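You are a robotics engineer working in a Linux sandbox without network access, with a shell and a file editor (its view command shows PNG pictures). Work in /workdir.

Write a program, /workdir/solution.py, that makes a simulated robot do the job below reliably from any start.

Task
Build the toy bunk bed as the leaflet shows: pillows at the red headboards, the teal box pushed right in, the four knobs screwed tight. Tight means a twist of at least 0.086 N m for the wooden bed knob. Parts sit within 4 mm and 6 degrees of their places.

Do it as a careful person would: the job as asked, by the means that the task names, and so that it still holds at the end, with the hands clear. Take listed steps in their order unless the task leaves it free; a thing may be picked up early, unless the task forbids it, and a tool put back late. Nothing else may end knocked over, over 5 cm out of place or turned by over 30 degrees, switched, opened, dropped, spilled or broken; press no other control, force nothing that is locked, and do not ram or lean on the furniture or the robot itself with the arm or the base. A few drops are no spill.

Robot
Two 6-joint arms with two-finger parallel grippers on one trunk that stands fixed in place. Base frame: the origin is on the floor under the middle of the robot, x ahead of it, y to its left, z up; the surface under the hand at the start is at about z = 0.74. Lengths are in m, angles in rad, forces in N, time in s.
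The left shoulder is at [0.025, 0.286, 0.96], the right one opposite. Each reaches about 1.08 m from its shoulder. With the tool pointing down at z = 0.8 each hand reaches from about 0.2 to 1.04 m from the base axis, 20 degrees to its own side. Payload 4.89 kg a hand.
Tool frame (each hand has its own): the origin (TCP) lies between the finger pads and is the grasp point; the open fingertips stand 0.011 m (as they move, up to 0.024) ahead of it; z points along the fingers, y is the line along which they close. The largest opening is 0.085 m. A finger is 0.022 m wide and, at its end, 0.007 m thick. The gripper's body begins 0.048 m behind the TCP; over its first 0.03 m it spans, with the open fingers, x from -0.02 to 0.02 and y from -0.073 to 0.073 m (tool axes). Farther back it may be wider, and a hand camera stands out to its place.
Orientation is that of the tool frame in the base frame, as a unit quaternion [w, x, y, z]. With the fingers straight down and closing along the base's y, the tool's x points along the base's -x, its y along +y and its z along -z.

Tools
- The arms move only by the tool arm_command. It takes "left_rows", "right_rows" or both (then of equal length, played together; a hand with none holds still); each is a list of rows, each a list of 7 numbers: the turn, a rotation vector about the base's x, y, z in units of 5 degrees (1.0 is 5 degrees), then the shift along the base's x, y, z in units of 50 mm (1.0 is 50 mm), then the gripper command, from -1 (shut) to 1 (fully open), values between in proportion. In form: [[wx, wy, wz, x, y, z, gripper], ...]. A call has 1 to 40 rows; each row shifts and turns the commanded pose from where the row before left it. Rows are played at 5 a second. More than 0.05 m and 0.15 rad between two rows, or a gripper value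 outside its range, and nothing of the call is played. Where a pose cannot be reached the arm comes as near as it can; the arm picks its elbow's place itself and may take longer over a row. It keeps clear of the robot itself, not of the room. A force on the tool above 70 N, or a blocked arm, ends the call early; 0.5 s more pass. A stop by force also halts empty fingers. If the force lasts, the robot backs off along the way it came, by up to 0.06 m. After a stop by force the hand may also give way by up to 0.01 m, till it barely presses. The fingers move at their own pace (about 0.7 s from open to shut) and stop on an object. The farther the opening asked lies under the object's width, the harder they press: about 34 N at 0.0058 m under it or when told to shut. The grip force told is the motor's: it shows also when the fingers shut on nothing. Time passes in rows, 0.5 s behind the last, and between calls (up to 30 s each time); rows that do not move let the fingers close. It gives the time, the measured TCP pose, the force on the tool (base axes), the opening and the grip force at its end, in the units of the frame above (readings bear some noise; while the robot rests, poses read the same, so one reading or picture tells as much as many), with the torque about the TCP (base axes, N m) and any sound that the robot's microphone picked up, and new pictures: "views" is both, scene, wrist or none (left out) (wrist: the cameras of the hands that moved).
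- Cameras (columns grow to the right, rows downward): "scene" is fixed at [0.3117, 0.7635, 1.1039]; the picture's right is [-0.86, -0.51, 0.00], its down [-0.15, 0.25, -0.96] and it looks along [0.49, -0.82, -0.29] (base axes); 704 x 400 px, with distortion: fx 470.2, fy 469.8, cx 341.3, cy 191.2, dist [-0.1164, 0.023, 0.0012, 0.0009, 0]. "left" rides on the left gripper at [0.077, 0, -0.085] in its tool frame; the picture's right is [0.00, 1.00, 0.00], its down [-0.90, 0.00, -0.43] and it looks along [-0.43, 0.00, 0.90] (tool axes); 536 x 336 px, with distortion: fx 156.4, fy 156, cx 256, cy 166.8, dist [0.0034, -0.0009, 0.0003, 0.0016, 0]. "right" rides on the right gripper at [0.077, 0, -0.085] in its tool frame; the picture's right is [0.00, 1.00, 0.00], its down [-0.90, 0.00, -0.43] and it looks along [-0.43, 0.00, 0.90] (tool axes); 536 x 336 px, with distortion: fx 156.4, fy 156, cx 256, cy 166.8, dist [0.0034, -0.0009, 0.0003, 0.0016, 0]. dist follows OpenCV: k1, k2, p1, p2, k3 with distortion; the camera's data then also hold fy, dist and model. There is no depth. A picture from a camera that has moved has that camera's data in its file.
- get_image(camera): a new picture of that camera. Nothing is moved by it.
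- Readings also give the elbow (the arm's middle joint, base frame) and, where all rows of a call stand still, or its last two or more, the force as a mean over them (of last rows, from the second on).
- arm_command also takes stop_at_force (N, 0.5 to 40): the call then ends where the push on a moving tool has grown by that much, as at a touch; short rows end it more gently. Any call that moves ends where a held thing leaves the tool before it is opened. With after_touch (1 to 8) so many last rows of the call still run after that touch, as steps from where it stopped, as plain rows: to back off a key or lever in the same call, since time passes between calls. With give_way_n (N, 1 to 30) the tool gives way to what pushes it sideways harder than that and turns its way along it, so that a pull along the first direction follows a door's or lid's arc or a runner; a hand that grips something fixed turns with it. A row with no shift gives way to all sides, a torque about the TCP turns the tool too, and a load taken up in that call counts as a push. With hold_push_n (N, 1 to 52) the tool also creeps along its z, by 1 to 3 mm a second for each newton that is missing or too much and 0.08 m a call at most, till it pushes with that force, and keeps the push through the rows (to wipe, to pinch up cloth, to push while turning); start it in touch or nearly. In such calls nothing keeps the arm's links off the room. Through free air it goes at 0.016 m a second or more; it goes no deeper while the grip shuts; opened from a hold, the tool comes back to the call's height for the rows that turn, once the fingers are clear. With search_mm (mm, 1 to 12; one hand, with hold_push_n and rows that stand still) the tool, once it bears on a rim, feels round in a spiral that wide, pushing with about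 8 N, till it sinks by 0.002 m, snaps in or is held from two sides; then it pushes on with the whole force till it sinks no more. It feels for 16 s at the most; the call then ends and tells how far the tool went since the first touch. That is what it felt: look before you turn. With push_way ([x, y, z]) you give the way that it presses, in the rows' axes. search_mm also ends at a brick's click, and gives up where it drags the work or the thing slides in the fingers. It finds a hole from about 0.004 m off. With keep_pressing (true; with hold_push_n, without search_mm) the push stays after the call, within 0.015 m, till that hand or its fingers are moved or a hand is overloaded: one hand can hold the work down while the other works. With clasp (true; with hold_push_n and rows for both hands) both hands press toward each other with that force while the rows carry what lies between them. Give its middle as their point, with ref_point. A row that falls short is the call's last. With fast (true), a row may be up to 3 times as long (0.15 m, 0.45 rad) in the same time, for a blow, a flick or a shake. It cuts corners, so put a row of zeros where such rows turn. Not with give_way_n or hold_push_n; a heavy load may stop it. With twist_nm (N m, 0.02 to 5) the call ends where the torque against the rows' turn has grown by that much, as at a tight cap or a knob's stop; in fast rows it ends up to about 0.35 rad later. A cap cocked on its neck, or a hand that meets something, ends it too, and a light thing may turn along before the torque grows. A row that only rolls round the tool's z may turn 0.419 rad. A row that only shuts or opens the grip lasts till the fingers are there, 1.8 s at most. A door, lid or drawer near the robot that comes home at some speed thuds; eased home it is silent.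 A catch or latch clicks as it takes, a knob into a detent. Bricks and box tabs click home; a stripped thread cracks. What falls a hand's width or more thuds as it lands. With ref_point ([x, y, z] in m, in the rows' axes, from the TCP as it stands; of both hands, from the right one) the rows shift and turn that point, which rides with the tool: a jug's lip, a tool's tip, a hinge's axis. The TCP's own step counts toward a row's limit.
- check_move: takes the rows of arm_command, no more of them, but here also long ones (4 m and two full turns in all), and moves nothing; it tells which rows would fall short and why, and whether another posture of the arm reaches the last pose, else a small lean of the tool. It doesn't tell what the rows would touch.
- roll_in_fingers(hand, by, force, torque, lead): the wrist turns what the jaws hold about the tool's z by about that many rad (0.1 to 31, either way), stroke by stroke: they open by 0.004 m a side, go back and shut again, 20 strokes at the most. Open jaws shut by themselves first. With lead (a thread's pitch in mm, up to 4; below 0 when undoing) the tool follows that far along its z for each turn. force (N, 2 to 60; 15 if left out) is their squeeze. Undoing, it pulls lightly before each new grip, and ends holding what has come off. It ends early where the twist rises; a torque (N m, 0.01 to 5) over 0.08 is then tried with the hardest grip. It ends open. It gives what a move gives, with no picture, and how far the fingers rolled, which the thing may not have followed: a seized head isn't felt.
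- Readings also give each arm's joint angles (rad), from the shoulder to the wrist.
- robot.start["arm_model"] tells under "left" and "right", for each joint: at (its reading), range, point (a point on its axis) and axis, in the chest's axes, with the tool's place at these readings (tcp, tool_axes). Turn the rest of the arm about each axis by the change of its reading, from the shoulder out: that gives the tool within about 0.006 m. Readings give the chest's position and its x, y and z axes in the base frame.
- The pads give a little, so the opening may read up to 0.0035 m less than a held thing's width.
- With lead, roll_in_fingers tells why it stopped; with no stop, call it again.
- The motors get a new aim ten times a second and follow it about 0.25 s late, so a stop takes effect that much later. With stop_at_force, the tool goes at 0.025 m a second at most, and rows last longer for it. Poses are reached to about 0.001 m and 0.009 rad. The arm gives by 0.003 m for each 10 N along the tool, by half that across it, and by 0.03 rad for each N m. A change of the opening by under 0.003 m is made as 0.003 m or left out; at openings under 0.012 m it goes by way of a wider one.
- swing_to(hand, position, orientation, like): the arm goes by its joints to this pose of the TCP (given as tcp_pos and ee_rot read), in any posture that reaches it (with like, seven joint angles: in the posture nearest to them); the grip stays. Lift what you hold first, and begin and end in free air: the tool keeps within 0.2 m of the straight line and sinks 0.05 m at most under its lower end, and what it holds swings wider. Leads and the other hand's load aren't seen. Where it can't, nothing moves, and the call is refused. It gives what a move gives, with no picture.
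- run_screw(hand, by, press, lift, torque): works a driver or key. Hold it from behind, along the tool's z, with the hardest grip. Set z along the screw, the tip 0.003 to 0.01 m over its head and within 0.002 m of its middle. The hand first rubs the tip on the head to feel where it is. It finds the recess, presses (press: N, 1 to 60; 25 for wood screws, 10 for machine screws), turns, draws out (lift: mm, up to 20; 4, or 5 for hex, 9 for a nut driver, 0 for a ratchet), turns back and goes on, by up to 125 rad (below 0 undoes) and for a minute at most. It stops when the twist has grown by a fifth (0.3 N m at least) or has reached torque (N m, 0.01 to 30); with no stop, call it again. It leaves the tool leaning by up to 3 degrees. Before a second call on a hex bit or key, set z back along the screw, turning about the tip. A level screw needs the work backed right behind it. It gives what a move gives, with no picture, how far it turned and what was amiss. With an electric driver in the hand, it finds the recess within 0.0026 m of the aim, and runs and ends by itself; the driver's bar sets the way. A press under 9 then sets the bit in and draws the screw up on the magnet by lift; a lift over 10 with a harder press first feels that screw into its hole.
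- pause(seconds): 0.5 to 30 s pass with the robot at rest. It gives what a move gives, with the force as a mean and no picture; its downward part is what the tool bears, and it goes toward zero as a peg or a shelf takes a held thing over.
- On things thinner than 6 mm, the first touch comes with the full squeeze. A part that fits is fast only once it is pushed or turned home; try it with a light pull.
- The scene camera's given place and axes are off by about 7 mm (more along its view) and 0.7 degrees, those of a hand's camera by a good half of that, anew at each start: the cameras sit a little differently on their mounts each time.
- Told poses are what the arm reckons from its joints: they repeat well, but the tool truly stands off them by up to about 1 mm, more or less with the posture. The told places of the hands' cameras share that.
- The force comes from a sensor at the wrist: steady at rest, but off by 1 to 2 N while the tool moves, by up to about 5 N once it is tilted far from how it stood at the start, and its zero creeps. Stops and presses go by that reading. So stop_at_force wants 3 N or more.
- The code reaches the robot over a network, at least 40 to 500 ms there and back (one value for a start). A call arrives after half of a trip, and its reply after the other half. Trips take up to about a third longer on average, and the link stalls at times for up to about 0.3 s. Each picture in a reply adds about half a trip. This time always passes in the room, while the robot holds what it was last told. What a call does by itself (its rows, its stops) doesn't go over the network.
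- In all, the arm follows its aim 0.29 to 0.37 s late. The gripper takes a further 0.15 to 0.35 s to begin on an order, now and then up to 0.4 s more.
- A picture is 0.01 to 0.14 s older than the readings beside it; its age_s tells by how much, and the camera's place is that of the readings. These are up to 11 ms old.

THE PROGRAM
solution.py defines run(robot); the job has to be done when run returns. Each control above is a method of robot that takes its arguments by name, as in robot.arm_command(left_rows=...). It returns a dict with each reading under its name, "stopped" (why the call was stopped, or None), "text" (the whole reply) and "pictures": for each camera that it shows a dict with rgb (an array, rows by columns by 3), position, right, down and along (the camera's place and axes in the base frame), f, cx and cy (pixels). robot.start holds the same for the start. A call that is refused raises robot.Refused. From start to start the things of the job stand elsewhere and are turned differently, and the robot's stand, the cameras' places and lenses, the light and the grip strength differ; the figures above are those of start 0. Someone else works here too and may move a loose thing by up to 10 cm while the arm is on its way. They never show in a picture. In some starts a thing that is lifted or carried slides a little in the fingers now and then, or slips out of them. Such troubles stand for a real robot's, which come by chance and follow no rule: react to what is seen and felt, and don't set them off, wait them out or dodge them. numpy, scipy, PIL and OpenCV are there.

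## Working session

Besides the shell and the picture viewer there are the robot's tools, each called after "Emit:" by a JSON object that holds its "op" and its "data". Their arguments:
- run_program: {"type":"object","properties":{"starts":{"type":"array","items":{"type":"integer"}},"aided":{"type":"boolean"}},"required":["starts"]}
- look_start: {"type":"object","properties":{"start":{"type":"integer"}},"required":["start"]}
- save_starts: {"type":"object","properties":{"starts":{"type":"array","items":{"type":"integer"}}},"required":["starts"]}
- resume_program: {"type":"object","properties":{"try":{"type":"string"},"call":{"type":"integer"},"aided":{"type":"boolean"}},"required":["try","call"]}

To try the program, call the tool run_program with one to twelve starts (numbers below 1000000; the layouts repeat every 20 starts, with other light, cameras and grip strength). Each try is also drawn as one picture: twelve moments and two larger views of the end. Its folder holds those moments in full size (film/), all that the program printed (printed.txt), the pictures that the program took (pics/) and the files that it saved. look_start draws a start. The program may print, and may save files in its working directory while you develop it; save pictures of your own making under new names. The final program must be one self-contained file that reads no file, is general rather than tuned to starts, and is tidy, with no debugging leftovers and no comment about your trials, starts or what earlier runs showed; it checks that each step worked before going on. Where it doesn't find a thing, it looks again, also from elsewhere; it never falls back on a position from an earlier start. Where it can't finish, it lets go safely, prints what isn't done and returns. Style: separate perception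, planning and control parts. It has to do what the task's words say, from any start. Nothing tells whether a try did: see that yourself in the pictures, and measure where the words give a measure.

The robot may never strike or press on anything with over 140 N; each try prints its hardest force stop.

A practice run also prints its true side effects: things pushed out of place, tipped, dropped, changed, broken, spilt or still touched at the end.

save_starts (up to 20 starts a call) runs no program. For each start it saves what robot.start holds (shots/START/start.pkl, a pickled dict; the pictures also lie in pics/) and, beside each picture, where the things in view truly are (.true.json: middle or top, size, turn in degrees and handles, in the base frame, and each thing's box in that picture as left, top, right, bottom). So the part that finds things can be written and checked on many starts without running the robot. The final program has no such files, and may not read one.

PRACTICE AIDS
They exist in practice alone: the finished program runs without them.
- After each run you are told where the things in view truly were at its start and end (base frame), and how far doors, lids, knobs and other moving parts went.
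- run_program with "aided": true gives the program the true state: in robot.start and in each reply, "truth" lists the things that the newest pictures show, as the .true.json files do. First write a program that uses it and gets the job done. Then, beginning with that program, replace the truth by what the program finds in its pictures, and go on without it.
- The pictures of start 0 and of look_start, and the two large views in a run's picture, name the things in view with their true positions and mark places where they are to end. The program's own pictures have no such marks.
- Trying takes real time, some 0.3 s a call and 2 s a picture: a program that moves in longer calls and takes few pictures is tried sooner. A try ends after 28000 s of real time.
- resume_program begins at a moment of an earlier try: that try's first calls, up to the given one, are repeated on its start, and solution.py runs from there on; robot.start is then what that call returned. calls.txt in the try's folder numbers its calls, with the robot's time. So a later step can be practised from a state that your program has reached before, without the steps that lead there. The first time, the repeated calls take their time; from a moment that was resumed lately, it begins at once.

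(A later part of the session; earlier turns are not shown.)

```bash
cd /workdir && ls -la . src dev && wc -l src/*.py && cat src/00_head.py src/10_geometry.py src/20_shapes.py src/25_kit.py
```

```text
.:
total 136
drwxr-xr-x  9 agent agent   4096 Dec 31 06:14 .
drwxr-xr-x 22 root  root    4096 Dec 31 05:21 ..
drwxr-xr-x  3 agent agent   4096 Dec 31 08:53 dev
drwxr-xr-x  2 agent agent   4096 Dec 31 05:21 pics
drwxr-xr-x 33 agent agent   4096 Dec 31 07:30 runs
drwxr-xr-x 22 agent agent   4096 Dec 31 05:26 shots
-rw-r--r--  1 agent agent 100154 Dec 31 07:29 solution.py
drwxr-xr-x  2 agent agent   4096 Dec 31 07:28 src
drwxr-xr-x  3 agent agent   4096 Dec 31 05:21 start0
drwxr-xr-x  2 agent agent   4096 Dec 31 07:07 v

dev:
total 19040
drwxr-xr-x 3 agent agent     4096 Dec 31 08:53 .
drwxr-xr-x 9 agent agent     4096 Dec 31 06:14 ..
drwxr-xr-x 2 agent agent     4096 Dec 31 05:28 __pycache__
-rw-r--r-- 1 agent agent     2368 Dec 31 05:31 ba0.py
-rw-r--r-- 1 agent agent     1014 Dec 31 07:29 build.py
-rw-r--r-- 1 agent agent      442 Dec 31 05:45 cam9.pkl
-rw-r--r-- 1 agent agent      440 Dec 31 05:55 cam9b.pkl
-rw-r--r-- 1 agent agent 11298368 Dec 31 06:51 col.npy
-rw-r--r-- 1 agent agent     1430 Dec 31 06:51 col.py
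-rw-r--r-- 1 agent agent     3013 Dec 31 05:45 dimlib.py
-rw-r--r-- 1 agent agent     1391 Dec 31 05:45 dims.py
-rw-r--r-- 1 agent agent     1422 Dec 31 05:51 dims2.py
-rw-r--r-- 1 agent agent     2657 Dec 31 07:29 dry.py
-rw-r--r-- 1 agent agent     5304 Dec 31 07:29 hooks.py
-rw-r--r-- 1 agent agent     1923 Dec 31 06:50 load.py
-rw-r--r-- 1 agent agent      360 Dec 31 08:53 log.py
-rw-r--r-- 1 agent agent      440 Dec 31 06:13 logsheet.py
-rw-r--r-- 1 agent agent      921 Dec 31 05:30 mont.py
-rw-r--r-- 1 agent agent      762 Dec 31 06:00 posts9.pkl
-rw-r--r-- 1 agent agent    33440 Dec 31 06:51 ref.pkl
-rw-r--r-- 1 agent agent     2222 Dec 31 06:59 ref.py
-rw-r--r-- 1 agent agent   802527 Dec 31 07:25 scene20.pkl
-rw-r--r-- 1 agent agent   802527 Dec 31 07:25 scene21.pkl
-rw-r--r-- 1 agent agent   802527 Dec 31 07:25 scene22.pkl
-rw-r--r-- 1 agent agent   802527 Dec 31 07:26 scene23.pkl
-rw-r--r-- 1 agent agent   802527 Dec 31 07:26 scene24.pkl
-rw-r--r-- 1 agent agent   802527 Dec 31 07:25 scene25.pkl
-rw-r--r-- 1 agent agent   802527 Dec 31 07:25 scene26.pkl
-rw-r--r-- 1 agent agent   802527 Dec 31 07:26 scene27.pkl
-rw-r--r-- 1 agent agent   802527 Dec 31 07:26 scene28.pkl
-rw-r--r-- 1 agent agent   802527 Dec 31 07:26 scene29.pkl
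-rw-r--r-- 1 agent agent     2473 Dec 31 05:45 shapes0.py
-rw-r--r-- 1 agent agent      265 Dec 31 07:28 sub.py
-rw-r--r-- 1 agent agent     1338 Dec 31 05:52 t1.py
-rw-r--r-- 1 agent agent     1347 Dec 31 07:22 t2.py
-rw-r--r-- 1 agent agent      538 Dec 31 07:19 t3.py
-rw-r--r-- 1 agent agent      887 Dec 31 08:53 t4.py
-rw-r--r-- 1 agent agent      742 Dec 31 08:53 tw.py
-rw-r--r-- 1 agent agent    10003 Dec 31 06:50 views_old.py
-rw-r--r-- 1 agent agent     3701 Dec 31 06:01 xh.py
-rw-r--r-- 1 agent agent     2398 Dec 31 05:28 xl.py

src:
total 128
drwxr-xr-x 2 agent agent  4096 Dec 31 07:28 .
drwxr-xr-x 9 agent agent  4096 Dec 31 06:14 ..
-rw-r--r-- 1 agent agent   444 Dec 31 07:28 00_head.py
-rw-r--r-- 1 agent agent  9604 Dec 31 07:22 10_geometry.py
-rw-r--r-- 1 agent agent  5058 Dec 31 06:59 20_shapes.py
-rw-r--r-- 1 agent agent  4937 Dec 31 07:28 25_kit.py
-rw-r--r-- 1 agent agent 14726 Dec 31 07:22 30_views.py
-rw-r--r-- 1 agent agent  8338 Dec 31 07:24 40_scene.py
-rw-r--r-- 1 agent agent 10803 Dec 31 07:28 45_finder.py
-rw-r--r-- 1 agent agent  4814 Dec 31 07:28 50_arm.py
-rw-r--r-- 1 agent agent 11602 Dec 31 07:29 60_planner.py
-rw-r--r-- 1 agent agent  4258 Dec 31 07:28 70_arms.py
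-rw-r--r-- 1 agent agent 20246 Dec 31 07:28 80_builder.py
   13 src/00_head.py
  224 src/10_geometry.py
   99 src/20_shapes.py
  102 src/25_kit.py
  288 src/30_views.py
  170 src/40_scene.py
  186 src/45_finder.py
   92 src/50_arm.py
  201 src/60_planner.py
   99 src/70_arms.py
  425 src/80_builder.py
 1899 total
"""Builds the toy bunk bed of the leaflet with two arms and their hand cameras."""

from collections import Counter
from contextlib import suppress
from dataclasses import dataclass, field
from functools import cached_property, lru_cache
from itertools import islice, permutations, product, takewhile

import cv2
import numpy as np
from numpy.linalg import norm
from scipy.spatial import ConvexHull
from scipy.spatial.transform import Rotation
# ======================================================================================
# Geometry
# ======================================================================================

MM = 0.001
X, Y, Z = np.eye(3)


def frame(position=(0, 0, 0), rotation=None):
    """A 4 x 4 rigid transform."""
    pose = np.eye(4)
    pose[:3, 3] = position
    if rotation is not None:
        pose[:3, :3] = rotation
    return pose


def spin(rotvec):
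    return frame(rotation=cv2.Rodrigues(np.asarray(rotvec, float))[0])


def turn(axis, degrees):
    return spin(np.asarray(axis, float) * np.radians(degrees))


def shift(x=0.0, y=0.0, z=0.0):
    """A translation given in millimetres."""
    return frame(np.array([x, y, z]) * MM)


def inverse(pose):
    return frame(-pose[:3, :3].T @ pose[:3, 3], pose[:3, :3].T)


def rigid(pose):
    """The pose without the skew that rounding leaves in it."""
    return frame(pose[:3, 3], Rotation.from_matrix(pose[:3, :3]).as_matrix())


def transform(pose, points):
    return np.asarray(points) @ pose[:3, :3].T + pose[:3, 3]


def moved(pose, offset):
    """The pose shifted along the axes of the frame it is given in."""
    return frame(offset) @ pose


def raised(pose, height):
    return moved(pose, height * Z)


def rotvec_between(first, second):
    return Rotation.from_matrix(second[:3, :3] @ first[:3, :3].T).as_rotvec()


def degrees_between(first, second):
    return float(np.degrees(norm(rotvec_between(first, second))))


def distance(first, second):
    return float(norm(first[:3, 3] - second[:3, 3]))


def yaw_of(pose):
    return float(np.degrees(np.arctan2(pose[1, 0], pose[0, 0])))


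def tilt_of(pose):
    return float(np.degrees(np.arccos(np.clip(pose[2, 2], -1, 1))))


def wrap(degrees):
    return (degrees + 180) % 360 - 180


def unit(vectors):
    return vectors / np.maximum(norm(vectors, axis=-1, keepdims=True), 1e-12)


class Solid:
    """A convex body of one paint: the hull of points given in millimetres."""

    def __init__(self, points, paint):
        self.points = np.asarray(points, float) * MM
        self.paint = paint
        hull = ConvexHull(self.points)
        self.planes = hull.equations[np.unique(hull.equations.round(5), axis=0, return_index=True)[1]]
        self.facets, self.facet_normals = hull.simplices, hull.equations[:, :3]
        facet, corner = np.nonzero(hull.neighbors > np.arange(len(hull.simplices))[:, None])
        normals = np.stack([self.facet_normals[facet], self.facet_normals[hull.neighbors[facet, corner]]], 1)
        ends = np.stack([hull.simplices[facet, (corner + 1) % 3], hull.simplices[facet, (corner + 2) % 3]], 1)
        bent = (normals[:, 0] * normals[:, 1]).sum(1) < 0.9999
        self.edges, self.edge_normals = ends[bent], normals[bent]
        self.low, self.high = self.points.min(0), self.points.max(0)
        self.middle = (self.low + self.high) / 2
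        self.radius = norm(self.points - self.middle, axis=1).max()

    def cast(self, origin, rays):
        """Where unit rays from one origin enter the body (inf for a miss) and the normal there."""
        depth, normal = np.full(len(rays), np.inf), np.zeros((len(rays), 3))
        to_middle = self.middle - origin
        near = np.flatnonzero(to_middle @ to_middle - (rays @ to_middle) ** 2 < self.radius ** 2)
        if len(near):
            slope = rays[near] @ self.planes[:, :3].T
            slope[np.abs(slope) < 1e-9] = 1e-9
            reach = -(self.planes[:, :3] @ origin + self.planes[:, 3]) / slope
            entries = np.where(slope < 0, reach, -np.inf)
            entry = entries.max(1)
            hit = (entry > 0) & (entry < np.where(slope > 0, reach, np.inf).min(1))
            depth[near[hit]] = entry[hit]
            normal[near[hit]] = self.planes[entries[hit].argmax(1), :3]
        return depth, normal

    def sweeps(self, points, way, margin):
        """Whether the body comes within a margin of any point as it moves off along a unit vector."""
        offsets = points - self.middle
        points = points[(offsets ** 2).sum(1) - (offsets @ way) ** 2 < (self.radius + margin) ** 2]
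        slope = self.planes[:, :3] @ way
        slope[np.abs(slope) < 1e-9] = 1e-9
        reach = (points @ self.planes[:, :3].T + self.planes[:, 3] - margin) / slope
        return bool((reach[:, slope > 0].max(1, initial=0) < reach[:, slope < 0].min(1)).any())

    def at(self, pose):
        return Solid(transform(pose, self.points) / MM, self.paint)


class Shape:
    """A rigid thing made of solids. Marks are flat outlines on upward faces, such as holes."""

    def __init__(self, solids, marks=()):
        self.solids, self.marks = list(solids), list(marks)
        bodies = self.solids + self.marks
        first = np.cumsum([0] + [len(body.points) for body in bodies])
        self.points = np.vstack([body.points for body in bodies])
        self.edges = np.vstack([body.edges + start for body, start in zip(bodies, first)])
        self.edge_normals = np.vstack([body.edge_normals for body in bodies])
        self.on_mark = self.edges[:, 0] >= first[len(self.solids)]
        self.sharp = ((self.edge_normals[:, 0] * self.edge_normals[:, 1]).sum(1) < 0.6) & ~self.on_mark
        self.low, self.high = self.points.min(0), self.points.max(0)
        self.middle = (self.low + self.high) / 2
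        self.radius = norm(self.points - self.middle, axis=1).max()
        self.corners = self.points[ConvexHull(self.points).vertices]

    def cast(self, origin, rays):
        """Depth, normal and paint (-1 for a miss) that unit rays from one origin meet first."""
        depth, normal = np.full(len(rays), np.inf), np.zeros((len(rays), 3))
        paint = np.full(len(rays), -1)
        for body in self.solids + self.marks:
            body_depth, body_normal = body.cast(origin, rays)
            nearer = body_depth < depth + (4 * MM if body in self.marks else 0)
            depth[nearer], normal[nearer], paint[nearer] = body_depth[nearer], body_normal[nearer], body.paint
        return depth, normal, paint

    def gap(self, points):
        """A lower bound of each point's distance from the shape; negative inside."""
        return np.min([(points @ s.planes[:, :3].T + s.planes[:, 3]).max(1) for s in self.solids], axis=0)

    @cached_property
    def skin(self):
        """Points spread evenly over the outer surface, with their normals and paints."""
        random = np.random.default_rng(0)
        triangles = np.vstack([s.points[s.facets] for s in self.solids])
        normals = np.vstack([s.facet_normals for s in self.solids])
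        paints = np.concatenate([np.full(len(s.facets), s.paint) for s in self.solids])
        areas = norm(np.cross(triangles[:, 1] - triangles[:, 0], triangles[:, 2] - triangles[:, 0]), axis=1) / 2
        count = int(np.clip(areas.sum() / (3 * MM) ** 2, 500, 4000))
        chosen = random.choice(len(areas), count, p=areas / areas.sum())
        points = (triangles[chosen] * random.dirichlet(np.ones(3), count)[:, :, None]).sum(1)
        outer = self.gap(points + 0.3 * MM * normals[chosen]) > 0
        return points[outer], normals[chosen][outer], paints[chosen][outer]

    def bottom(self, pose):
        return transform(pose, self.corners)[:, 2].min()

    def top(self, pose):
        return transform(pose, self.corners)[:, 2].max()

    def settled(self, down):
        """The pose in which the shape rests on the plane z = 0 with about that side down, its middle over the origin."""
        planes = ConvexHull(self.corners).equations
        centre = self.skin[0].mean(0)
        feet = centre - planes[:, :3] * (planes[:, :3] @ centre + planes[:, 3])[:, None]
        steady = planes[(feet @ planes[:, :3].T + planes[:, 3]).max(1) < 1e-6, :3]
        rotation = Rotation.align_vectors([-Z], [steady[(steady @ down).argmax()]])[0].as_matrix()
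        pose = frame(-rotation @ self.middle, rotation)
        return raised(pose, -self.bottom(pose))


def span(extent):
    """A pair of limits; a single number stands for plus and minus that much."""
    return (-extent, extent) if np.isscalar(extent) else tuple(sorted(extent))


def block(x, y, z, paint, rounding=0.0):
    """A box between the given limits, its edges optionally rounded."""
    corners = np.array(list(product(span(x), span(y), span(z))), float)
    if not rounding:
        return Solid(corners, paint)
    outward = np.sign(corners - corners.mean(0))
    octant = unit(np.array([(2, 0, 0), (0, 2, 0), (0, 0, 2), (1, 1, 1)] + list(permutations((0, 1, 1.732)))))
    return Solid((corners[:, None] + outward[:, None] * rounding * (octant - 1)).reshape(-1, 3), paint)


def lathe(profile, paint, place=None, sides=16):
    """A convex body of revolution about z from (radius, height) pairs, set at a place."""
    angles = np.arange(sides) * 2 * np.pi / sides
    swell = 2 / (1 + np.cos(np.pi / sides))
    points = [(swell * r * np.cos(a), swell * r * np.sin(a), z) for r, z in profile for a in angles]
    return Solid(points if place is None else transform(place, np.array(points) * MM) / MM, paint)


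def tenon(x, half, z, chamfer, paint):
    """An upright square pin with a chamfered lower end."""
    levels = [(half - chamfer, z[0]), (half, z[0] + chamfer), (half, z[1])]
    return Solid([(x + i * r, j * r, height) for r, height in levels for i, j in product((-1, 1), repeat=2)], paint)


def square_hole(x, y, z, half):
    return block((x - half, x + half), (y - half, y + half), (z, z + 0.02), DARK)


def round_hole(x, y, z, radius):
    return lathe([(radius, z), (radius, z + 0.02)], DARK, shift(x, y), sides=12)
# ======================================================================================
# The shapes of the kit and of the hand, in millimetres
#
# Bunks and mattresses: x from head to foot, y from the front to the back, z up from the underside.
# ======================================================================================

TABLE, WHITE, WOOD, BOARD, RED, TEAL, GREEN, BLUE, YELLOW, DARK = range(10)

POST_HOLES = [(x, y) for y in (34, -34) for x in (-86, 86)]
LOWER_TOP, UPPER_TOP, RECESS_DEPTH = 43.3, 17.3, 5
POST_TENON, POST_SHOULDER, POST_LENGTH = 17.5, 101.5, 130
RAIL_PEG, LADDER_FOOT, STEP_TOP = 11, 16, 19.3
KNOB_BALL, KNOB_RADIUS = 28, 11


def tray(outer, inner, bottom, floor, top, paint):
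    """A floor with four walls; outer and inner are half sizes."""
    return ([block(*outer, (bottom, floor), paint)]
            + [block(outer[0], (s * inner[1], s * outer[1]), (floor, top), paint) for s in (-1, 1)]
            + [block((s * inner[0], s * outer[0]), inner[1], (floor, top), paint) for s in (-1, 1)])


def bunk_frame(bottom, top, head_top, foot_top):
    return tray((95, 43), (76, 31), bottom, top - RECESS_DEPTH, top, WHITE) + [
        block((-90, -82), 20, (top - 2, head_top), RED, 2), block((82, 90), 20, (top - 2, foot_top), WOOD, 2)]


def lower_bunk_shape():
    legs = [block((x - 9, x + 9), (y - 9, y + 9), (0, 22), WHITE) for x, y in POST_HOLES]
    guides = [block(x, 42.5, (0, 22), WHITE) for x in ((-75, -69.5), (-10.5, -5))]
    step = block((16, 76), (-60, -43), (0, STEP_TOP), WOOD)
    holes = [square_hole(x, y, LOWER_TOP, 5.3) for x, y in POST_HOLES]
    return Shape(bunk_frame(22, LOWER_TOP, 78, 59.5) + legs + guides + [step],
                 holes + [square_hole(x, -51, STEP_TOP, 4.5) for x in (26, 66)])


def upper_bunk_shape():
    holes = [round_hole(x, y, 16, 4.5) for x, y in POST_HOLES]
    holes += [round_hole(x, y, 16, 3.25) for x, y in ((-60, -37), (0, -37), (-56, 37), (56, 37))]
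    return Shape(bunk_frame(0, UPPER_TOP, 33, 33), holes)


def mattress_shape(paint):
    return Shape([block(74.5, 29.5, (0, 15.5), paint, 2.5), block((-69, -40.5), 23, (13, 22.3), WHITE, 2.5)])


def post_shape():
    dowel = lathe([(3.8, POST_SHOULDER), (3.8, POST_LENGTH - 1.5), (2.6, POST_LENGTH)], WOOD)
    return Shape([tenon(0, 4.9, (0, POST_TENON), 1.5, WOOD), block(7.9, 7.9, (POST_TENON, POST_SHOULDER), WHITE), dowel])


def rail_shape(half_span):
    pegs = [lathe([(1.9, 0), (2.9, 1.2), (2.9, RAIL_PEG)], WOOD, shift(x), 12) for x in span(half_span)]
    stiles = [block((x - 4, x + 4), 4, (RAIL_PEG, 47), GREEN) for x in span(half_span)]
    bars = [block(half_span - 4, 3.8, z, GREEN) for z in ((20.6, 26), (35, 46))]
    return Shape(pegs + stiles + bars)


def ladder_shape():
    rungs = [block(16, 3.2, (z - 2.8, z + 2.8), WOOD) for z in range(39, 160, 23)]
    return Shape([tenon(x, 3.9, (0, 166), 1.2, RED) for x in (-20, 20)] + rungs)


def knob_shape():
    ball = [(KNOB_RADIUS * np.sin(a), KNOB_BALL + KNOB_RADIUS * np.cos(a)) for a in np.radians(range(8, 150, 15))]
    return Shape([lathe([(7.9, 0), (7.9, 21)], WOOD), lathe(ball, WOOD, sides=20)])


def box_shape():
    handle = shift(0, -36, 9.8) @ turn(X, 90)
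    return Shape(tray((27.9, 35.8), (24.8, 32.7), 0, 3, 18.5, TEAL)
                 + [lathe([(r, z[0]), (r, z[1])], WOOD, handle, 12) for r, z in ((2.8, (0, 6.2)), (4.8, (6.2, 9)))])


def finger_reach(opening):
    """How far the fingertips stand ahead of the TCP: they swing forward as they close."""
    return (np.sqrt(57.5 ** 2 - (opening / MM / 2 - 5.7) ** 2) - 33) * MM


@lru_cache(maxsize=None)
def gripper_shape(opening_mm):
    """The hand in its tool frame; the two pads come first."""
    h, tip = opening_mm / 2, finger_reach(opening_mm * MM) / MM
    elbow = (np.interp(h, (0, 17.5, 42.5), (55, 61, 62)), np.interp(h, (0, 17.5, 42.5), (-63, -72, -87)))

    def plates(half_width, outline):
        return [Solid([(x, s * y, z) for x in span(half_width) for y, z in outline], DARK) for s in (-1, 1)]

    pads = plates(11, [(h, tip), (h + 7.5, tip), (h + 7.5, tip - 38), (h, tip - 38)])
    backs = plates(8, [(h + 7, tip - 4), (h + 13, tip - 8), (h + 15, tip - 40), (h + 7, tip - 40)])
    knuckles = plates(14, [(h + 2, tip - 38), (h + 14, tip - 38), (h + 31, tip - 46), (elbow[0] + 7, elbow[1]),
                           (elbow[0] + 3, elbow[1] - 7), (30, -90), (h + 2, tip - 50)])
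    links = plates(19.5, [(h + 2, tip - 40), (h + 13, tip - 40), (h + 14, tip - 48), (20, -83), (7, -80), (7, -72)])
    palm = plates(19.5, [(0, -52), (17, -52), (30, -60), (38, -76), (38, -100), (0, -100)])
    body = lathe([(24, -82), (39, -98), (39, -190)], DARK, sides=12)
    socket = block((-62, -36), 16, (-130, -88), DARK)
    camera = Solid([(x, y, z) for y in (-24, 24) for x, z in ((66, -90), (88, -80), (99, -102), (77, -113))], DARK)
    bracket = Solid([(x, y, z) for y in (-9, 9) for x, z in ((72, -98), (77, -110), (36, -135), (36, -118))], DARK)
    return Shape(pads + backs + knuckles + links + palm + [body, socket, camera, bracket])
# ======================================================================================
# The kit and its leaflet
# ======================================================================================

@dataclass
class Pinch:
    """A place where the fingers can take a part, in millimetres."""
    point: tuple
    axis: np.ndarray        # the fingers close along it
    width: float
    bite: float             # how far the fingertips reach past the point


@dataclass(eq=False)
class Kind:
    name: str
    shape: Shape
    pinches: list           # the best comes first
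    turns: int = 1          # it looks the same so many times in a turn about its z
    peg: float = 0.0        # how many millimetres of its foot stand in a hole

    @property
    def round(self):
        return self.turns > 4

    @cached_property
    def symmetries(self):
        return [turn(Z, 360 * k / self.turns) for k in range(self.turns)]

    @cached_property
    def rests(self):
        """The ways in which it can rest on a level surface, upright first."""
        sides = {1: (X, Y, -X, -Y), 2: (X, Y)}.get(self.turns, (X,))
        return [self.shape.settled(down) for down in (-Z, *sides, Z)]

    def turned_like(self, pose, other):
        """The pose that looks the same as this one and is turned most like the other."""
        if self.round:
            return pose @ turn(Z, yaw_of(inverse(pose) @ other))
        return min((pose @ symmetry for symmetry in self.symmetries), key=lambda same: degrees_between(same, other))

    def misfit(self, pose, place):
        """By how many millimetres and degrees a pose is off a place."""
        offset = transform(pose, self.shape.middle) - transform(place, self.shape.middle)
        return np.array([norm(offset) / MM, degrees_between(self.turned_like(pose, place), place)])


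def rail_kind(name, half_span):
    ends = span(half_span - 16)
    pinches = [Pinch((x, 0, 40.5), Y, 8, 7.5) for x in (0, *ends)] + [Pinch((x, 0, 33.3), Z, 25.5, 6) for x in ends]
    if half_span < 35:
        pinches.append(Pinch((0, 0, 39), X, 2 * half_span + 8, 6))
    return Kind(name, rail_shape(half_span), pinches, turns=2, peg=RAIL_PEG)


def mattress_kind(name, paint):
    pinches = [Pinch((x, 0, 12), Y, 59, 3) for x in (0, 58, -58)]
    pinches += [Pinch((x, y, 7.75), Z, 15.5, 8) for x, y in ((0, -18), (0, 18), (58, 0))]
    return Kind(name, mattress_shape(paint), pinches)


LOWER_BUNK = Kind("lower bunk", lower_bunk_shape(), [
    Pinch((-86, 0, 62), X, 8, 12), Pinch((86, 0, 53), X, 8, 6.5), *(Pinch((x, y, 9), Y, 18, 8) for x, y in POST_HOLES)])
UPPER_BUNK = Kind("upper bunk", upper_bunk_shape(), [
    *(Pinch((x, 0, 26.5), X, 8, 6.5) for x in (-86, 86)), *(Pinch((0, y, 8.65), Z, 17.5, 7) for y in (-37, 37))])
BOX = Kind("teal box", box_shape(), [Pinch((0, y, 11), X, 56, 6) for y in (-20, 0, 20)])
BLUE_MATTRESS, YELLOW_MATTRESS = mattress_kind("blue mattress", BLUE), mattress_kind("yellow mattress", YELLOW)
POST = Kind("post", post_shape(), [Pinch((0, 0, z), axis, 16, 10) for z in (92, 70) for axis in (X, Y)],
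            turns=4, peg=POST_TENON)
KNOB = Kind("knob", knob_shape(), [Pinch((0, 0, KNOB_BALL), turn(Z, a)[:3, 1], 22, 8.5) for a in range(0, 180, 30)],
            turns=12)
LONG_RAIL, SHORT_RAIL = rail_kind("long rail", 56), rail_kind("short rail", 30)
LADDER = Kind("ladder", ladder_shape(), [Pinch((0, 0, 154), Y, 6.5, 6), Pinch((0, 0, 152), X, 48, 6),
                                         Pinch((0, 0, 115), X, 48, 6)], turns=2, peg=LADDER_FOOT)
RACK = Kind("drilled board", Shape([block(115, 145, (0, 23), BOARD)]), [], turns=2)
PLAIN_BOARD = Kind("plain board", Shape([block(109.5, 145, (0, 9), BOARD)]), [], turns=2)


@dataclass(eq=False)
class Step:
    """One part's place in the bed."""
    name: str
    kind: Kind
    base: Kind              # the part that takes it
    seat: np.ndarray        # its pose in that part's frame
    depth: float            # how many millimetres it goes in


CORNERS = ["back head", "back foot", "front head", "front foot"]
LEAFLET = [
    Step("lower bunk", LOWER_BUNK, LOWER_BUNK, np.eye(4), 0),
    Step("teal box", BOX, LOWER_BUNK, shift(-40, -6.5), 0),
    Step("blue mattress", BLUE_MATTRESS, LOWER_BUNK, shift(z=38.3), 5.5),
    *(Step(f"{corner} post", POST, LOWER_BUNK, shift(x, y, 26), 18) for corner, (x, y) in zip(CORNERS, POST_HOLES)),
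    Step("upper bunk", UPPER_BUNK, LOWER_BUNK, shift(z=128), 28),
    *(Step(f"{corner} knob", KNOB, UPPER_BUNK, shift(x, y, 17.5), 10.5) for corner, (x, y) in zip(CORNERS, POST_HOLES)),
    Step("yellow mattress", YELLOW_MATTRESS, UPPER_BUNK, shift(z=12.3), 5.5),
    Step("long rail", LONG_RAIL, UPPER_BUNK, shift(0, 37, 6.7), 11),
    Step("short rail", SHORT_RAIL, UPPER_BUNK, shift(-30, -37, 6.7), 11),
    Step("ladder", LADDER, LOWER_BUNK, shift(46, -51, 4), 16),
]
KIT = Counter(sorted((step.kind for step in LEAFLET), key=lambda kind: -kind.shape.radius))
```

```bash
cd /workdir && cat src/30_views.py src/40_scene.py
```

```text
# ======================================================================================
# Perception: pictures
# ======================================================================================

TABLE_HEIGHT = 0.74

# Redness, blueness and brightness of each paint against the table (logarithms), and their spreads.
PAINT_LOOKS = {
    TABLE: ((0.0, 0.0, -0.1), (0.03, 0.03, 0.25)),
    WHITE: ((0.18, 0.02, 0.25), (0.035, 0.035, 0.33)),
    WOOD: ((0.355, -0.19, -0.05), (0.04, 0.046, 0.3)),
    BOARD: ((0.265, -0.118, 0.2), (0.03, 0.03, 0.25)),
    RED: ((0.88, 0.02, -0.4), (0.16, 0.07, 0.3)),
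    TEAL: ((-0.57, 0.18, -0.45), (0.22, 0.06, 0.3)),
    GREEN: ((-0.26, -0.33, -0.3), (0.09, 0.07, 0.28)),
    BLUE: ((-0.11, 0.37, -0.15), (0.055, 0.05, 0.3)),
    YELLOW: ((0.34, -0.52, -0.05), (0.035, 0.11, 0.25)),
    DARK: ((0.16, 0.19, -1.15), (0.08, 0.09, 0.35)),
}


class Camera:
    """What is learnt about one hand camera: how it really sits on its mount, and how it shows the table."""

    def __init__(self):
        self.correction = np.eye(4)
        self.table_colour = np.array([125.0, 148.0, 122.0])


class View:
    """One picture with the means to project into it."""

    def __init__(self, picture, camera, blockers=()):
        self.told = rigid(frame(picture["position"], np.column_stack([picture[k] for k in ("right", "down", "along")])))
        self.camera, self.blockers = camera, list(blockers)
        self.rgb = np.asarray(picture["rgb"], np.float32)
        self.focal = np.array([picture["f"], picture.get("fy", picture["f"])])
        self.centre = np.array([picture["cx"], picture["cy"]])
        self.distortion = np.asarray(picture.get("dist", np.zeros(5)), float)
        self.size = np.array(self.rgb.shape[1::-1])
        self.table_colour = camera.table_colour = self.measure_table_colour()

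    @property
    def pose(self):
        return self.told @ self.camera.correction

    def pixels(self, points):
        """The pixels of points given in the camera's frame."""
        flat = np.clip(points[..., :2] / np.maximum(points[..., 2:], 1e-4), -2.5, 2.5)
        x, y = flat[..., 0], flat[..., 1]
        k1, k2, p1, p2, k3 = self.distortion
        r2 = x * x + y * y
        radial = 1 + r2 * (k1 + r2 * (k2 + r2 * k3))
        bent = np.stack([x * radial + 2 * p1 * x * y + p2 * (r2 + 2 * x * x),
                         y * radial + 2 * p2 * x * y + p1 * (r2 + 2 * y * y)], -1)
        return bent * self.focal + self.centre

    def project(self, points):
        return self.pixels(transform(inverse(self.pose), points))

    def rays(self, pixels):
        """Unit rays through pixels, in the camera's frame."""
        flat = ((np.asarray(pixels, float) - self.centre) / self.focal).reshape(-1, 1, 2)
        flat = cv2.undistortPoints(flat, np.eye(3), self.distortion).reshape(-1, 2)
        return unit(np.column_stack([flat, np.ones(len(flat))]))

    def on_plane(self, pixels, height):
        """Where the rays through pixels meet the level plane at a height."""
        rays, origin = self.rays(pixels) @ self.pose[:3, :3].T, self.pose[:3, 3]
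        return origin + rays * (height - origin[2]) / np.minimum(rays[:, 2:], -1e-3)

    def shows(self, points, border=3):
        points = transform(inverse(self.pose), points)
        pixels = self.pixels(points)
        return ((pixels > border) & (pixels < self.size - 1 - border)).all(-1) & (points[..., 2] > 0.02)

    def hidden(self, points, others=()):
        """Which base frame points lie behind a hand or behind other (shape, pose) pairs."""
        hidden = np.zeros(len(points), bool)
        for shape, pose in [*self.blockers, *others]:
            origin = transform(inverse(pose), self.pose[:3, 3])
            offsets = transform(inverse(pose), points) - origin
            to_middle, rays = shape.middle - origin, unit(offsets)
            if (to_middle @ to_middle - (rays @ to_middle) ** 2 < shape.radius ** 2).any():
                hidden |= shape.cast(origin, rays)[0] < norm(offsets, axis=1) - 1.5 * MM
        return hidden

    def measure_table_colour(self):
        pixels = np.mgrid[0:self.size[0]:6, 0:self.size[1]:6].reshape(2, -1).T
        colours = self.rgb[pixels[:, 1], pixels[:, 0]]
        shares = colours[:, ::2] / (colours[:, 1:2] + 1)
        near = norm(self.on_plane(pixels, TABLE_HEIGHT) - self.pose[:3, 3], axis=1) < 0.6
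        green = near & (colours[:, 1] > 60) & ((shares > 0.66) & (shares < 0.93)).all(1)
        return np.median(colours[green], axis=0) if green.sum() > 150 else self.camera.table_colour

    @cached_property
    def paints(self):
        """For each paint, a picture of how likely each pixel is to show it."""
        red, green, blue = np.log(cv2.GaussianBlur(self.rgb, (3, 3), 0.6) / self.table_colour + 0.1, dtype="f4").T
        brightness = (red + green + blue) / 3
        looks = (red - green, blue - green - 0.15 * brightness, brightness)
        odds = np.empty((len(PAINT_LOOKS), *self.rgb.shape[:2]), np.float32)
        for paint, (means, spreads) in PAINT_LOOKS.items():
            misfit = sum(((look - mean) / spread) ** 2 for look, mean, spread in zip(looks, means, spreads))
            odds[paint] = (1 + misfit.T / 8) ** -5.5 / np.prod(spreads)
        return odds / (odds.sum(0) + np.float32(0.1))

    def fill(self, image, points, value):
        """Paints the silhouette of a convex body with these corners."""
        points = transform(inverse(self.pose), points)
        points = points[points[:, 2] > 0.01]
        if len(points) > 2:
            fill_hull(image, self.pixels(points), value)


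def fill_hull(image, pixels, value):
    cv2.fillConvexPoly(image, cv2.convexHull(np.round(pixels * 16).astype(np.int32)), float(value), shift=4)


def sample(image, pixels):
    """Bilinear samples of an image at an array of pixels."""
    grid = np.asarray(pixels, np.float32).reshape(len(pixels), -1, 2)
    values = cv2.remap(image, grid, None, cv2.INTER_LINEAR, borderMode=cv2.BORDER_REPLICATE)
    return values.reshape(pixels.shape[:-1] + image.shape[2:])


@dataclass
class Outline:
    """Short pieces of the edges of a shape, in its own frame."""
    points: np.ndarray      # middles
    halves: np.ndarray      # half of each piece
    paints: np.ndarray      # the paints on either side; -1 is the background

    def where(self, keep):
        return Outline(self.points[keep], self.halves[keep], self.paints[keep])

    def drawn(self, pose, view):
        """The pieces in a picture: middles, halves and unit normals."""
        to_camera = inverse(view.pose) @ pose
        pixels = view.pixels(transform(to_camera, self.points))
        along = view.pixels(transform(to_camera, self.points + self.halves)) - pixels
        return pixels, along, unit(along[:, ::-1] * (1, -1))


def outline(shape, pose, view, others=(), spacing=3.0):
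    """The edges that a view should show of a shape at a pose, in pieces a few pixels long."""
    to_camera = inverse(view.pose) @ pose
    eye = inverse(to_camera)[:3, 3]
    ends = shape.points[shape.edges]
    facing = (shape.edge_normals * (eye - ends.mean(1))[:, None]).sum(2) > 0
    edges = np.flatnonzero((facing[:, 0] != facing[:, 1]) | (shape.sharp & facing.all(1)))
    lengths = norm(np.diff(view.pixels(transform(to_camera, ends[edges])), axis=1)[:, 0], axis=1)
    counts = np.where(lengths > 0.6, np.clip(np.round(lengths / spacing), 1, 40), 0).astype(int)
    edge, count = np.repeat(edges, counts), np.repeat(counts, counts)[:, None]
    share = ((np.arange(len(edge)) - np.repeat(np.cumsum(counts) - counts, counts))[:, None] + 0.5) / count
    direction = ends[edge, 1] - ends[edge, 0]
    pieces = Outline(ends[edge, 0] + direction * share, direction / (2 * count), np.zeros((len(edge), 2), int))
    in_picture = view.shows(transform(pose, pieces.points))
    pieces, edge = pieces.where(in_picture), edge[in_picture]
    ranges = norm(pieces.points - eye, axis=1)
    in_front = shape.cast(eye, unit(pieces.points - eye))[0] > ranges - np.where(shape.on_mark[edge], 4, 0.4) * MM
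    pieces, ranges = pieces.where(in_front), ranges[in_front]
    if not len(ranges):
        return pieces
    pixels, _, across = pieces.drawn(pose, view)
    rays = view.rays(np.vstack([pixels + step * across for step in (-0.15, 0.15, -2.3, 2.3)]))
    _, normals, paints = shape.cast(eye, rays @ to_camera[:3, :3])
    normals, paints = normals.reshape(4, -1, 3), paints.reshape(4, -1)
    beside = rays.reshape(4, -1, 3)[2:] * (ranges[:, None] - 5 * MM)
    covered = view.hidden(transform(view.pose, beside.reshape(-1, 3)), others).reshape(2, -1).any(0)
    broad_faces = (paints == paints[0]).all(0) & ((normals[:2] * normals[2:]).sum(2) > 0.6).all(0)
    crease = broad_faces & ((normals[0] * normals[1]).sum(1) < 0.6)
    pieces.paints = paints[:2].T
    return pieces.where(((paints[0] != paints[1]) | crease) & ~covered)


def match_edges(view, drawn, reach):
    """For each drawn piece, how far along its normal the picture's edge lies, and how distinct it is."""
    pixels, along, across = (value[:, None, None] for value in drawn)
    offsets = np.arange(-reach - 1, reach + 1.01, 0.5)
    grid = pixels + offsets[:, None, None] * across + np.array([-0.67, 0, 0.67])[:, None] * along
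    colours = sample(view.rgb, grid).mean(2)
    steps = colours[:, 3:-1] - colours[:, 1:-3] + 0.5 * (colours[:, 4:] - colours[:, :-4])
    offsets, strength = offsets[2:-2], norm(steps, axis=2) / 2
    inner = strength[:, 1:-1]
    peaks = (inner >= strength[:, :-2]) & (inner > strength[:, 2:])
    merit = peaks * np.sqrt(inner) * np.exp(-0.5 * (offsets[1:-1] / (0.7 * reach)) ** 2)
    rows, best = np.arange(len(merit)), merit.argmax(1) + 1
    before, peak, after = (strength[rows, best + k] for k in (-1, 0, 1))
    found = offsets[best] + 0.25 * (after - before) / np.maximum(2 * peak - before - after, 1e-6)
    weight = (merit.max(1) > 0) * peak ** 2 / (peak ** 2 + 10.0 ** 2)
    return np.where(weight > 0, found, 0), weight


class Freedom:
    """A small shift and turn that is to be fitted; beforehand it is nothing, give or take these spreads."""

    def __init__(self, mm, degrees):
        self.spread = np.concatenate([np.broadcast_to(mm, 3) * MM, np.radians(np.broadcast_to(degrees, 3))])
        self.amounts = np.zeros(6)      # in spreads

    @property
    def motion(self):
        twist = self.amounts * self.spread
        return frame(twist[:3]) @ spin(twist[3:])

    def about(self, anchor):
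        """The motion in the base frame, if it is meant in the anchor's frame."""
        return anchor @ self.motion @ inverse(anchor)


def carried_by(freedoms, pose):
    """A pose after the motions of (freedom, anchor) pairs."""
    for freedom, anchor in freedoms:
        pose = freedom.about(anchor) @ pose
    return pose


@dataclass
class Sighting:
    """A shape in a view, with the (freedom, anchor) pairs that may move it there."""
    shape: Shape
    expected: np.ndarray
    view: View
    others: list
    freedoms: list

    @property
    def pose(self):
        return carried_by(self.freedoms, self.expected)

    def equations(self, pieces, reach, columns):
        """How each freedom moves each piece across itself, how far it has to go, and its weight."""
        pose = self.pose
        points = transform(pose, pieces.points)
        pixels, along, across = drawn = pieces.drawn(pose, self.view)
        miss, weight = match_edges(self.view, drawn, reach)
        pull = ((self.view.project(points + 1e-5 * np.eye(3)[:, None]) - pixels) * across).sum(2).T / 1e-5
        slopes = np.zeros((len(points), len(columns), 6))
        for freedom, anchor in self.freedoms:
            axes, lever = anchor[:3, :3], np.cross(points - anchor[:3, 3], pull)
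            slopes[:, columns[freedom]] = np.hstack([pull @ axes, lever @ axes]) * freedom.spread
        return slopes.reshape(len(points), -1), miss, weight * np.minimum(norm(along, axis=1) / 1.5, 1)


def fit(sightings, *rounds):
    """Sets the freedoms so that the shapes' edges lie on the pictures'. A round lists reaches in pixels."""
    freedoms = list(dict.fromkeys(freedom for seen in sightings for freedom, _ in seen.freedoms))
    columns = {freedom: index for index, freedom in enumerate(freedoms)}
    for reaches in rounds or ((4, 3, 2), (1.5, 1.5)):
        outlines = [(seen, outline(seen.shape, seen.pose, seen.view, seen.others)) for seen in sightings]
        for reach in reaches:
            rows = [seen.equations(pieces, reach, columns) for seen, pieces in outlines if len(pieces.points) > 2]
            if not rows:
                return
            slopes, misses, weights = (np.concatenate(column) for column in zip(*rows))
            so_far = np.concatenate([freedom.amounts for freedom in freedoms])
            step = np.zeros(len(so_far))
            for tolerance in reach * np.array([1, 0.6, 0.4, 0.3, 0.25, 0.25]):
                weighted = slopes.T * (weights / (1 + ((misses - slopes @ step) / tolerance) ** 2))
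                step = np.linalg.solve(weighted @ slopes + np.eye(len(step)), weighted @ misses - so_far)
            for freedom, change in zip(freedoms, step.reshape(-1, 6)):
                freedom.amounts += change


def likeness(shape, pose, views, others=()):
    """From 0 to 1, how well the views show the shape at that pose, by its edges and by its paints."""
    points, normals, paints = (values[:400] for values in shape.skin)
    edges, colours = np.array([0.0, 2.0]), np.zeros((2, len(PAINT_LOOKS)))
    for view in views:
        pieces = outline(shape, pose, view, others)
        pieces = pieces.where(pieces.paints[:, 0] != pieces.paints[:, 1])
        if len(pieces.points) < 3:
            continue
        drawn = pieces.drawn(pose, view)
        miss, weight = match_edges(view, drawn, 2.5)
        lengths = np.minimum(norm(drawn[1], axis=1), 3)
        edges += (lengths * np.sqrt(weight) * np.exp(-0.5 * (miss / 0.7) ** 2)).sum(), lengths.sum()
        eye, spots = transform(inverse(pose), view.pose[:3, 3]), transform(pose, points)
        rays = unit(points - eye)
        in_front = shape.cast(eye, rays)[0] > norm(points - eye, axis=1) - 0.5 * MM
        area = np.maximum(-(normals * rays).sum(1), 0) * (in_front & view.shows(spots) & ~view.hidden(spots, others))
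        column, row = np.clip(np.round(view.project(spots)), 0, view.size - 1).astype(int).T
        for total, values in zip(colours, (area * np.sqrt(view.paints[paints, row, column]), area)):
            np.add.at(total, paints, values)
    importance = np.sqrt(colours[1])
    by_paint = (colours[0] / np.maximum(importance, 1e-9)).sum() / (importance.sum() + 1e-9)
    return float(by_paint * edges[0] / edges[1])
# ======================================================================================
# Perception: the things on the table
# ======================================================================================

CELL = 0.004
MAP_ORIGIN, MAP_SIZE = np.array([0.1, -0.7]), np.array([270, 370])     # columns run along x, rows along y
SEEN, SURE = 0.36, 0.58     # the likeness from which a thing counts as seen, and as seen beyond doubt

# How far a fit may shift (mm) and turn (degrees) a thing.
FLAT = (8, 8, 0.2), (0.1, 0.1, 8)
TRACKED = (4, 4, 0.6), (1.5, 1.5, 5)
TUMBLED = (8, 8, 6), (10, 10, 10)


def cells(points):
    return (np.asarray(points)[..., :2] - MAP_ORIGIN) / CELL


def read_map(chart, points):
    index = np.clip(np.round(cells(points)), 0, MAP_SIZE - 1).astype(int)
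    return chart[index[..., 1], index[..., 0]]


def blank_map():
    return np.zeros(MAP_SIZE[::-1], np.float32)


def disc(radius):
    return cv2.getStructuringElement(cv2.MORPH_ELLIPSE, (2 * round(radius / CELL) + 1,) * 2)


def lay_flat(view, image, height):
    """A picture laid on the map of the level plane at a height."""
    to_camera = inverse(view.pose)
    plane = np.column_stack([to_camera[:3, :2] * CELL, transform(to_camera, (*MAP_ORIGIN, height))])
    lens = np.array([[view.focal[0], 0, view.centre[0]], [0, view.focal[1], view.centre[1]], [0, 0, 1]])
    flat = cv2.warpPerspective(image, lens @ plane, MAP_SIZE, flags=cv2.INTER_LINEAR | cv2.WARP_INVERSE_MAP)
    ahead = plane[2, 0] * np.arange(MAP_SIZE[0]) > -plane[2, 2] - plane[2, 1] * np.arange(MAP_SIZE[1])[:, None]
    return flat * ahead


class Thing:
    def __init__(self, kind, pose):
        self.kind, self.shape, self.pose = kind, kind.shape, pose
        self.base = None        # the part of the bed that it is fitted to
        self.carried = False

    @property
    def middle(self):
        return transform(self.pose, self.shape.middle)


class Evidence:
    """Level slices through the room that tell where views show paint which no known thing accounts for."""

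    def __init__(self, views, things):
        self.views, self.slices = views, {}
        self.covers, self.explained = [], []
        bodies = [(transform(thing.pose, solid.points), solid.paint) for thing in things for solid in thing.shape.solids]
        for view in views:
            cover, explained = np.zeros(view.rgb.shape[:2], np.float32), np.zeros(view.paints.shape, np.uint8)
            for points, paint in sorted(bodies, key=lambda body: body[0][:, 2].max()):
                view.fill(cover, points, points[:, 2].max())
                view.fill(explained[paint], points, 1)
            for shape, pose in view.blockers:
                for solid in shape.solids:
                    view.fill(cover, transform(pose, solid.points), np.inf)
            self.covers.append(cover)
            self.explained.append(explained)

    def slice(self, paint, height):
        height = round(height / 0.006) * 0.006
        if (paint, height) not in self.slices:
            total, count = blank_map(), blank_map() + 0.3
            for view, cover, explained in zip(self.views, self.covers, self.explained):
                open_to_view = (cover < height + 0.006).astype(np.float32)
                fresh = view.paints[paint] * (1 - np.float32(0.8) * explained[paint])
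                total += lay_flat(view, fresh * open_to_view, height)
                count += lay_flat(view, open_to_view, height)
            self.slices[paint, height] = (total / count) ** 2
        return self.slices[paint, height]

    def guesses(self, pattern, yaws, level, region, count):
        """The likeliest (score, pose) pairs for a template that rests at a height, in a region of the map."""
        points, paints, weights = pattern
        reach = int(norm(points[:, :2], axis=1).max() / CELL) + 2
        left, top, width, height = cv2.boundingRect(region)
        layers = [np.pad(self.slice(paint, level + z), reach)[top:, left:][:height + 2 * reach, :width + 2 * reach]
                  * np.float32(weight) for paint, z, weight in zip(paints, points[:, 2], weights)]
        scores = np.zeros((len(yaws), height, width), np.float32)
        for score, yaw in zip(scores, yaws):
            offsets = np.round(transform(turn(Z, yaw), points)[:, :2] / CELL).astype(int) + reach
            for layer, (column, row) in zip(layers, offsets):
                score += layer[row:row + height, column:column + width]
        scores *= region[top:top + height, left:left + width]
        found, apart = [], max(reach // 2, 4)
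        for _ in range(count):
            index, row, column = best = np.unravel_index(scores.argmax(), scores.shape)
            place = frame((*(MAP_ORIGIN + CELL * np.array([left + column, top + row])), level))
            found.append((scores[best], place @ turn(Z, yaws[index])))
            alike = np.abs(wrap(yaws - yaws[index])) < 85
            scores[alike, max(row - apart, 0):row + apart + 1, max(column - apart, 0):column + apart + 1] = 0
        return found


def template(shape, rest):
    """Weighted points that should show a paint and not the table, and points around them that should not."""
    points, normals, paints = shape.skin
    points, normals = transform(rest, points), normals @ rest[:3, :3].T
    showing = (normals[:, 2] > -0.1) & (points[:, 2] > 0.002)
    kinds, areas = np.unique(paints[showing], return_counts=True)
    rows = []
    for paint, share in zip(kinds, np.sqrt(areas) / np.sqrt(areas).sum()):
        own, hull = showing & (paints == paint), ConvexHull(points[paints == paint]).equations
        outward = ((points + 0.007 * normals) @ hull[:, :3].T + hull[:, 3]).max(1) > 0.004
        rim = np.flatnonzero(own & outward & (normals[:, 2] < 0.6))[:int(8 + 32 * share)]
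        inside = np.concatenate([rim, np.flatnonzero(own)[-int(6 + 20 * share):]])
        rows += [(points[k] - 0.003 * normals[k], paint, share / len(inside)) for k in inside]
        rows += [(points[k] - 0.003 * normals[k], TABLE, -share / len(inside)) for k in inside]
        rows += [(points[k] + 0.007 * normals[k], paint, -0.8 * share / len(rim)) for k in rim]
    return [np.array(column) for column in zip(*rows)]


class Scene:
    """What is known about the things on the table."""

    def __init__(self):
        self.things = []
        self.table_votes = blank_map()
        self.unknown = blank_map()      # how far a place lies inside what isn't table: the leaflet, other furniture

    def of_kind(self, kind):
        return [thing for thing in self.things if thing.kind is kind]

    def the(self, kind):
        return self.of_kind(kind)[0]

    def bodies(self, *but):
        return [(thing.shape, thing.pose) for thing in self.things if thing not in but]

    def group(self, thing):
        """A thing and all that is fitted to it."""
        return [thing] + [member for rider in self.things if rider.base is thing for member in self.group(rider)]

    def move(self, thing, pose):
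        motion = pose @ inverse(thing.pose)
        for member in self.group(thing):
            member.pose = rigid(motion @ member.pose)

    def heights(self, *but):
        """A map of the height of the things that stand on the table."""
        chart = blank_map() + TABLE_HEIGHT
        solids = [transform(thing.pose, solid.points) for thing in self.things for solid in thing.shape.solids
                  if thing not in but and not thing.carried]
        for points in sorted(solids, key=lambda corners: corners[:, 2].max()):
            fill_hull(chart, cells(points), points[:, 2].max())
        return chart

    def note_table(self, views):
        """Notes where the table shows, or is covered by known things only."""
        for view in views:
            bare = (lay_flat(view, view.paints[TABLE], TABLE_HEIGHT) > 0.6).astype(np.uint8)
            self.table_votes += cv2.morphologyEx(bare, cv2.MORPH_OPEN, disc(0.004))
        self.table_votes += 2 * (self.heights() > TABLE_HEIGHT + MM)
        known = cv2.morphologyEx((self.table_votes >= 2).astype(np.uint8), cv2.MORPH_CLOSE, disc(0.016))
        known = cv2.morphologyEx(known, cv2.MORPH_OPEN, disc(0.024))
        self.unknown = CELL * cv2.distanceTransform(1 - known, cv2.DIST_L2, 5)

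    def seat(self, step):
        return self.the(step.base).pose @ step.seat
```

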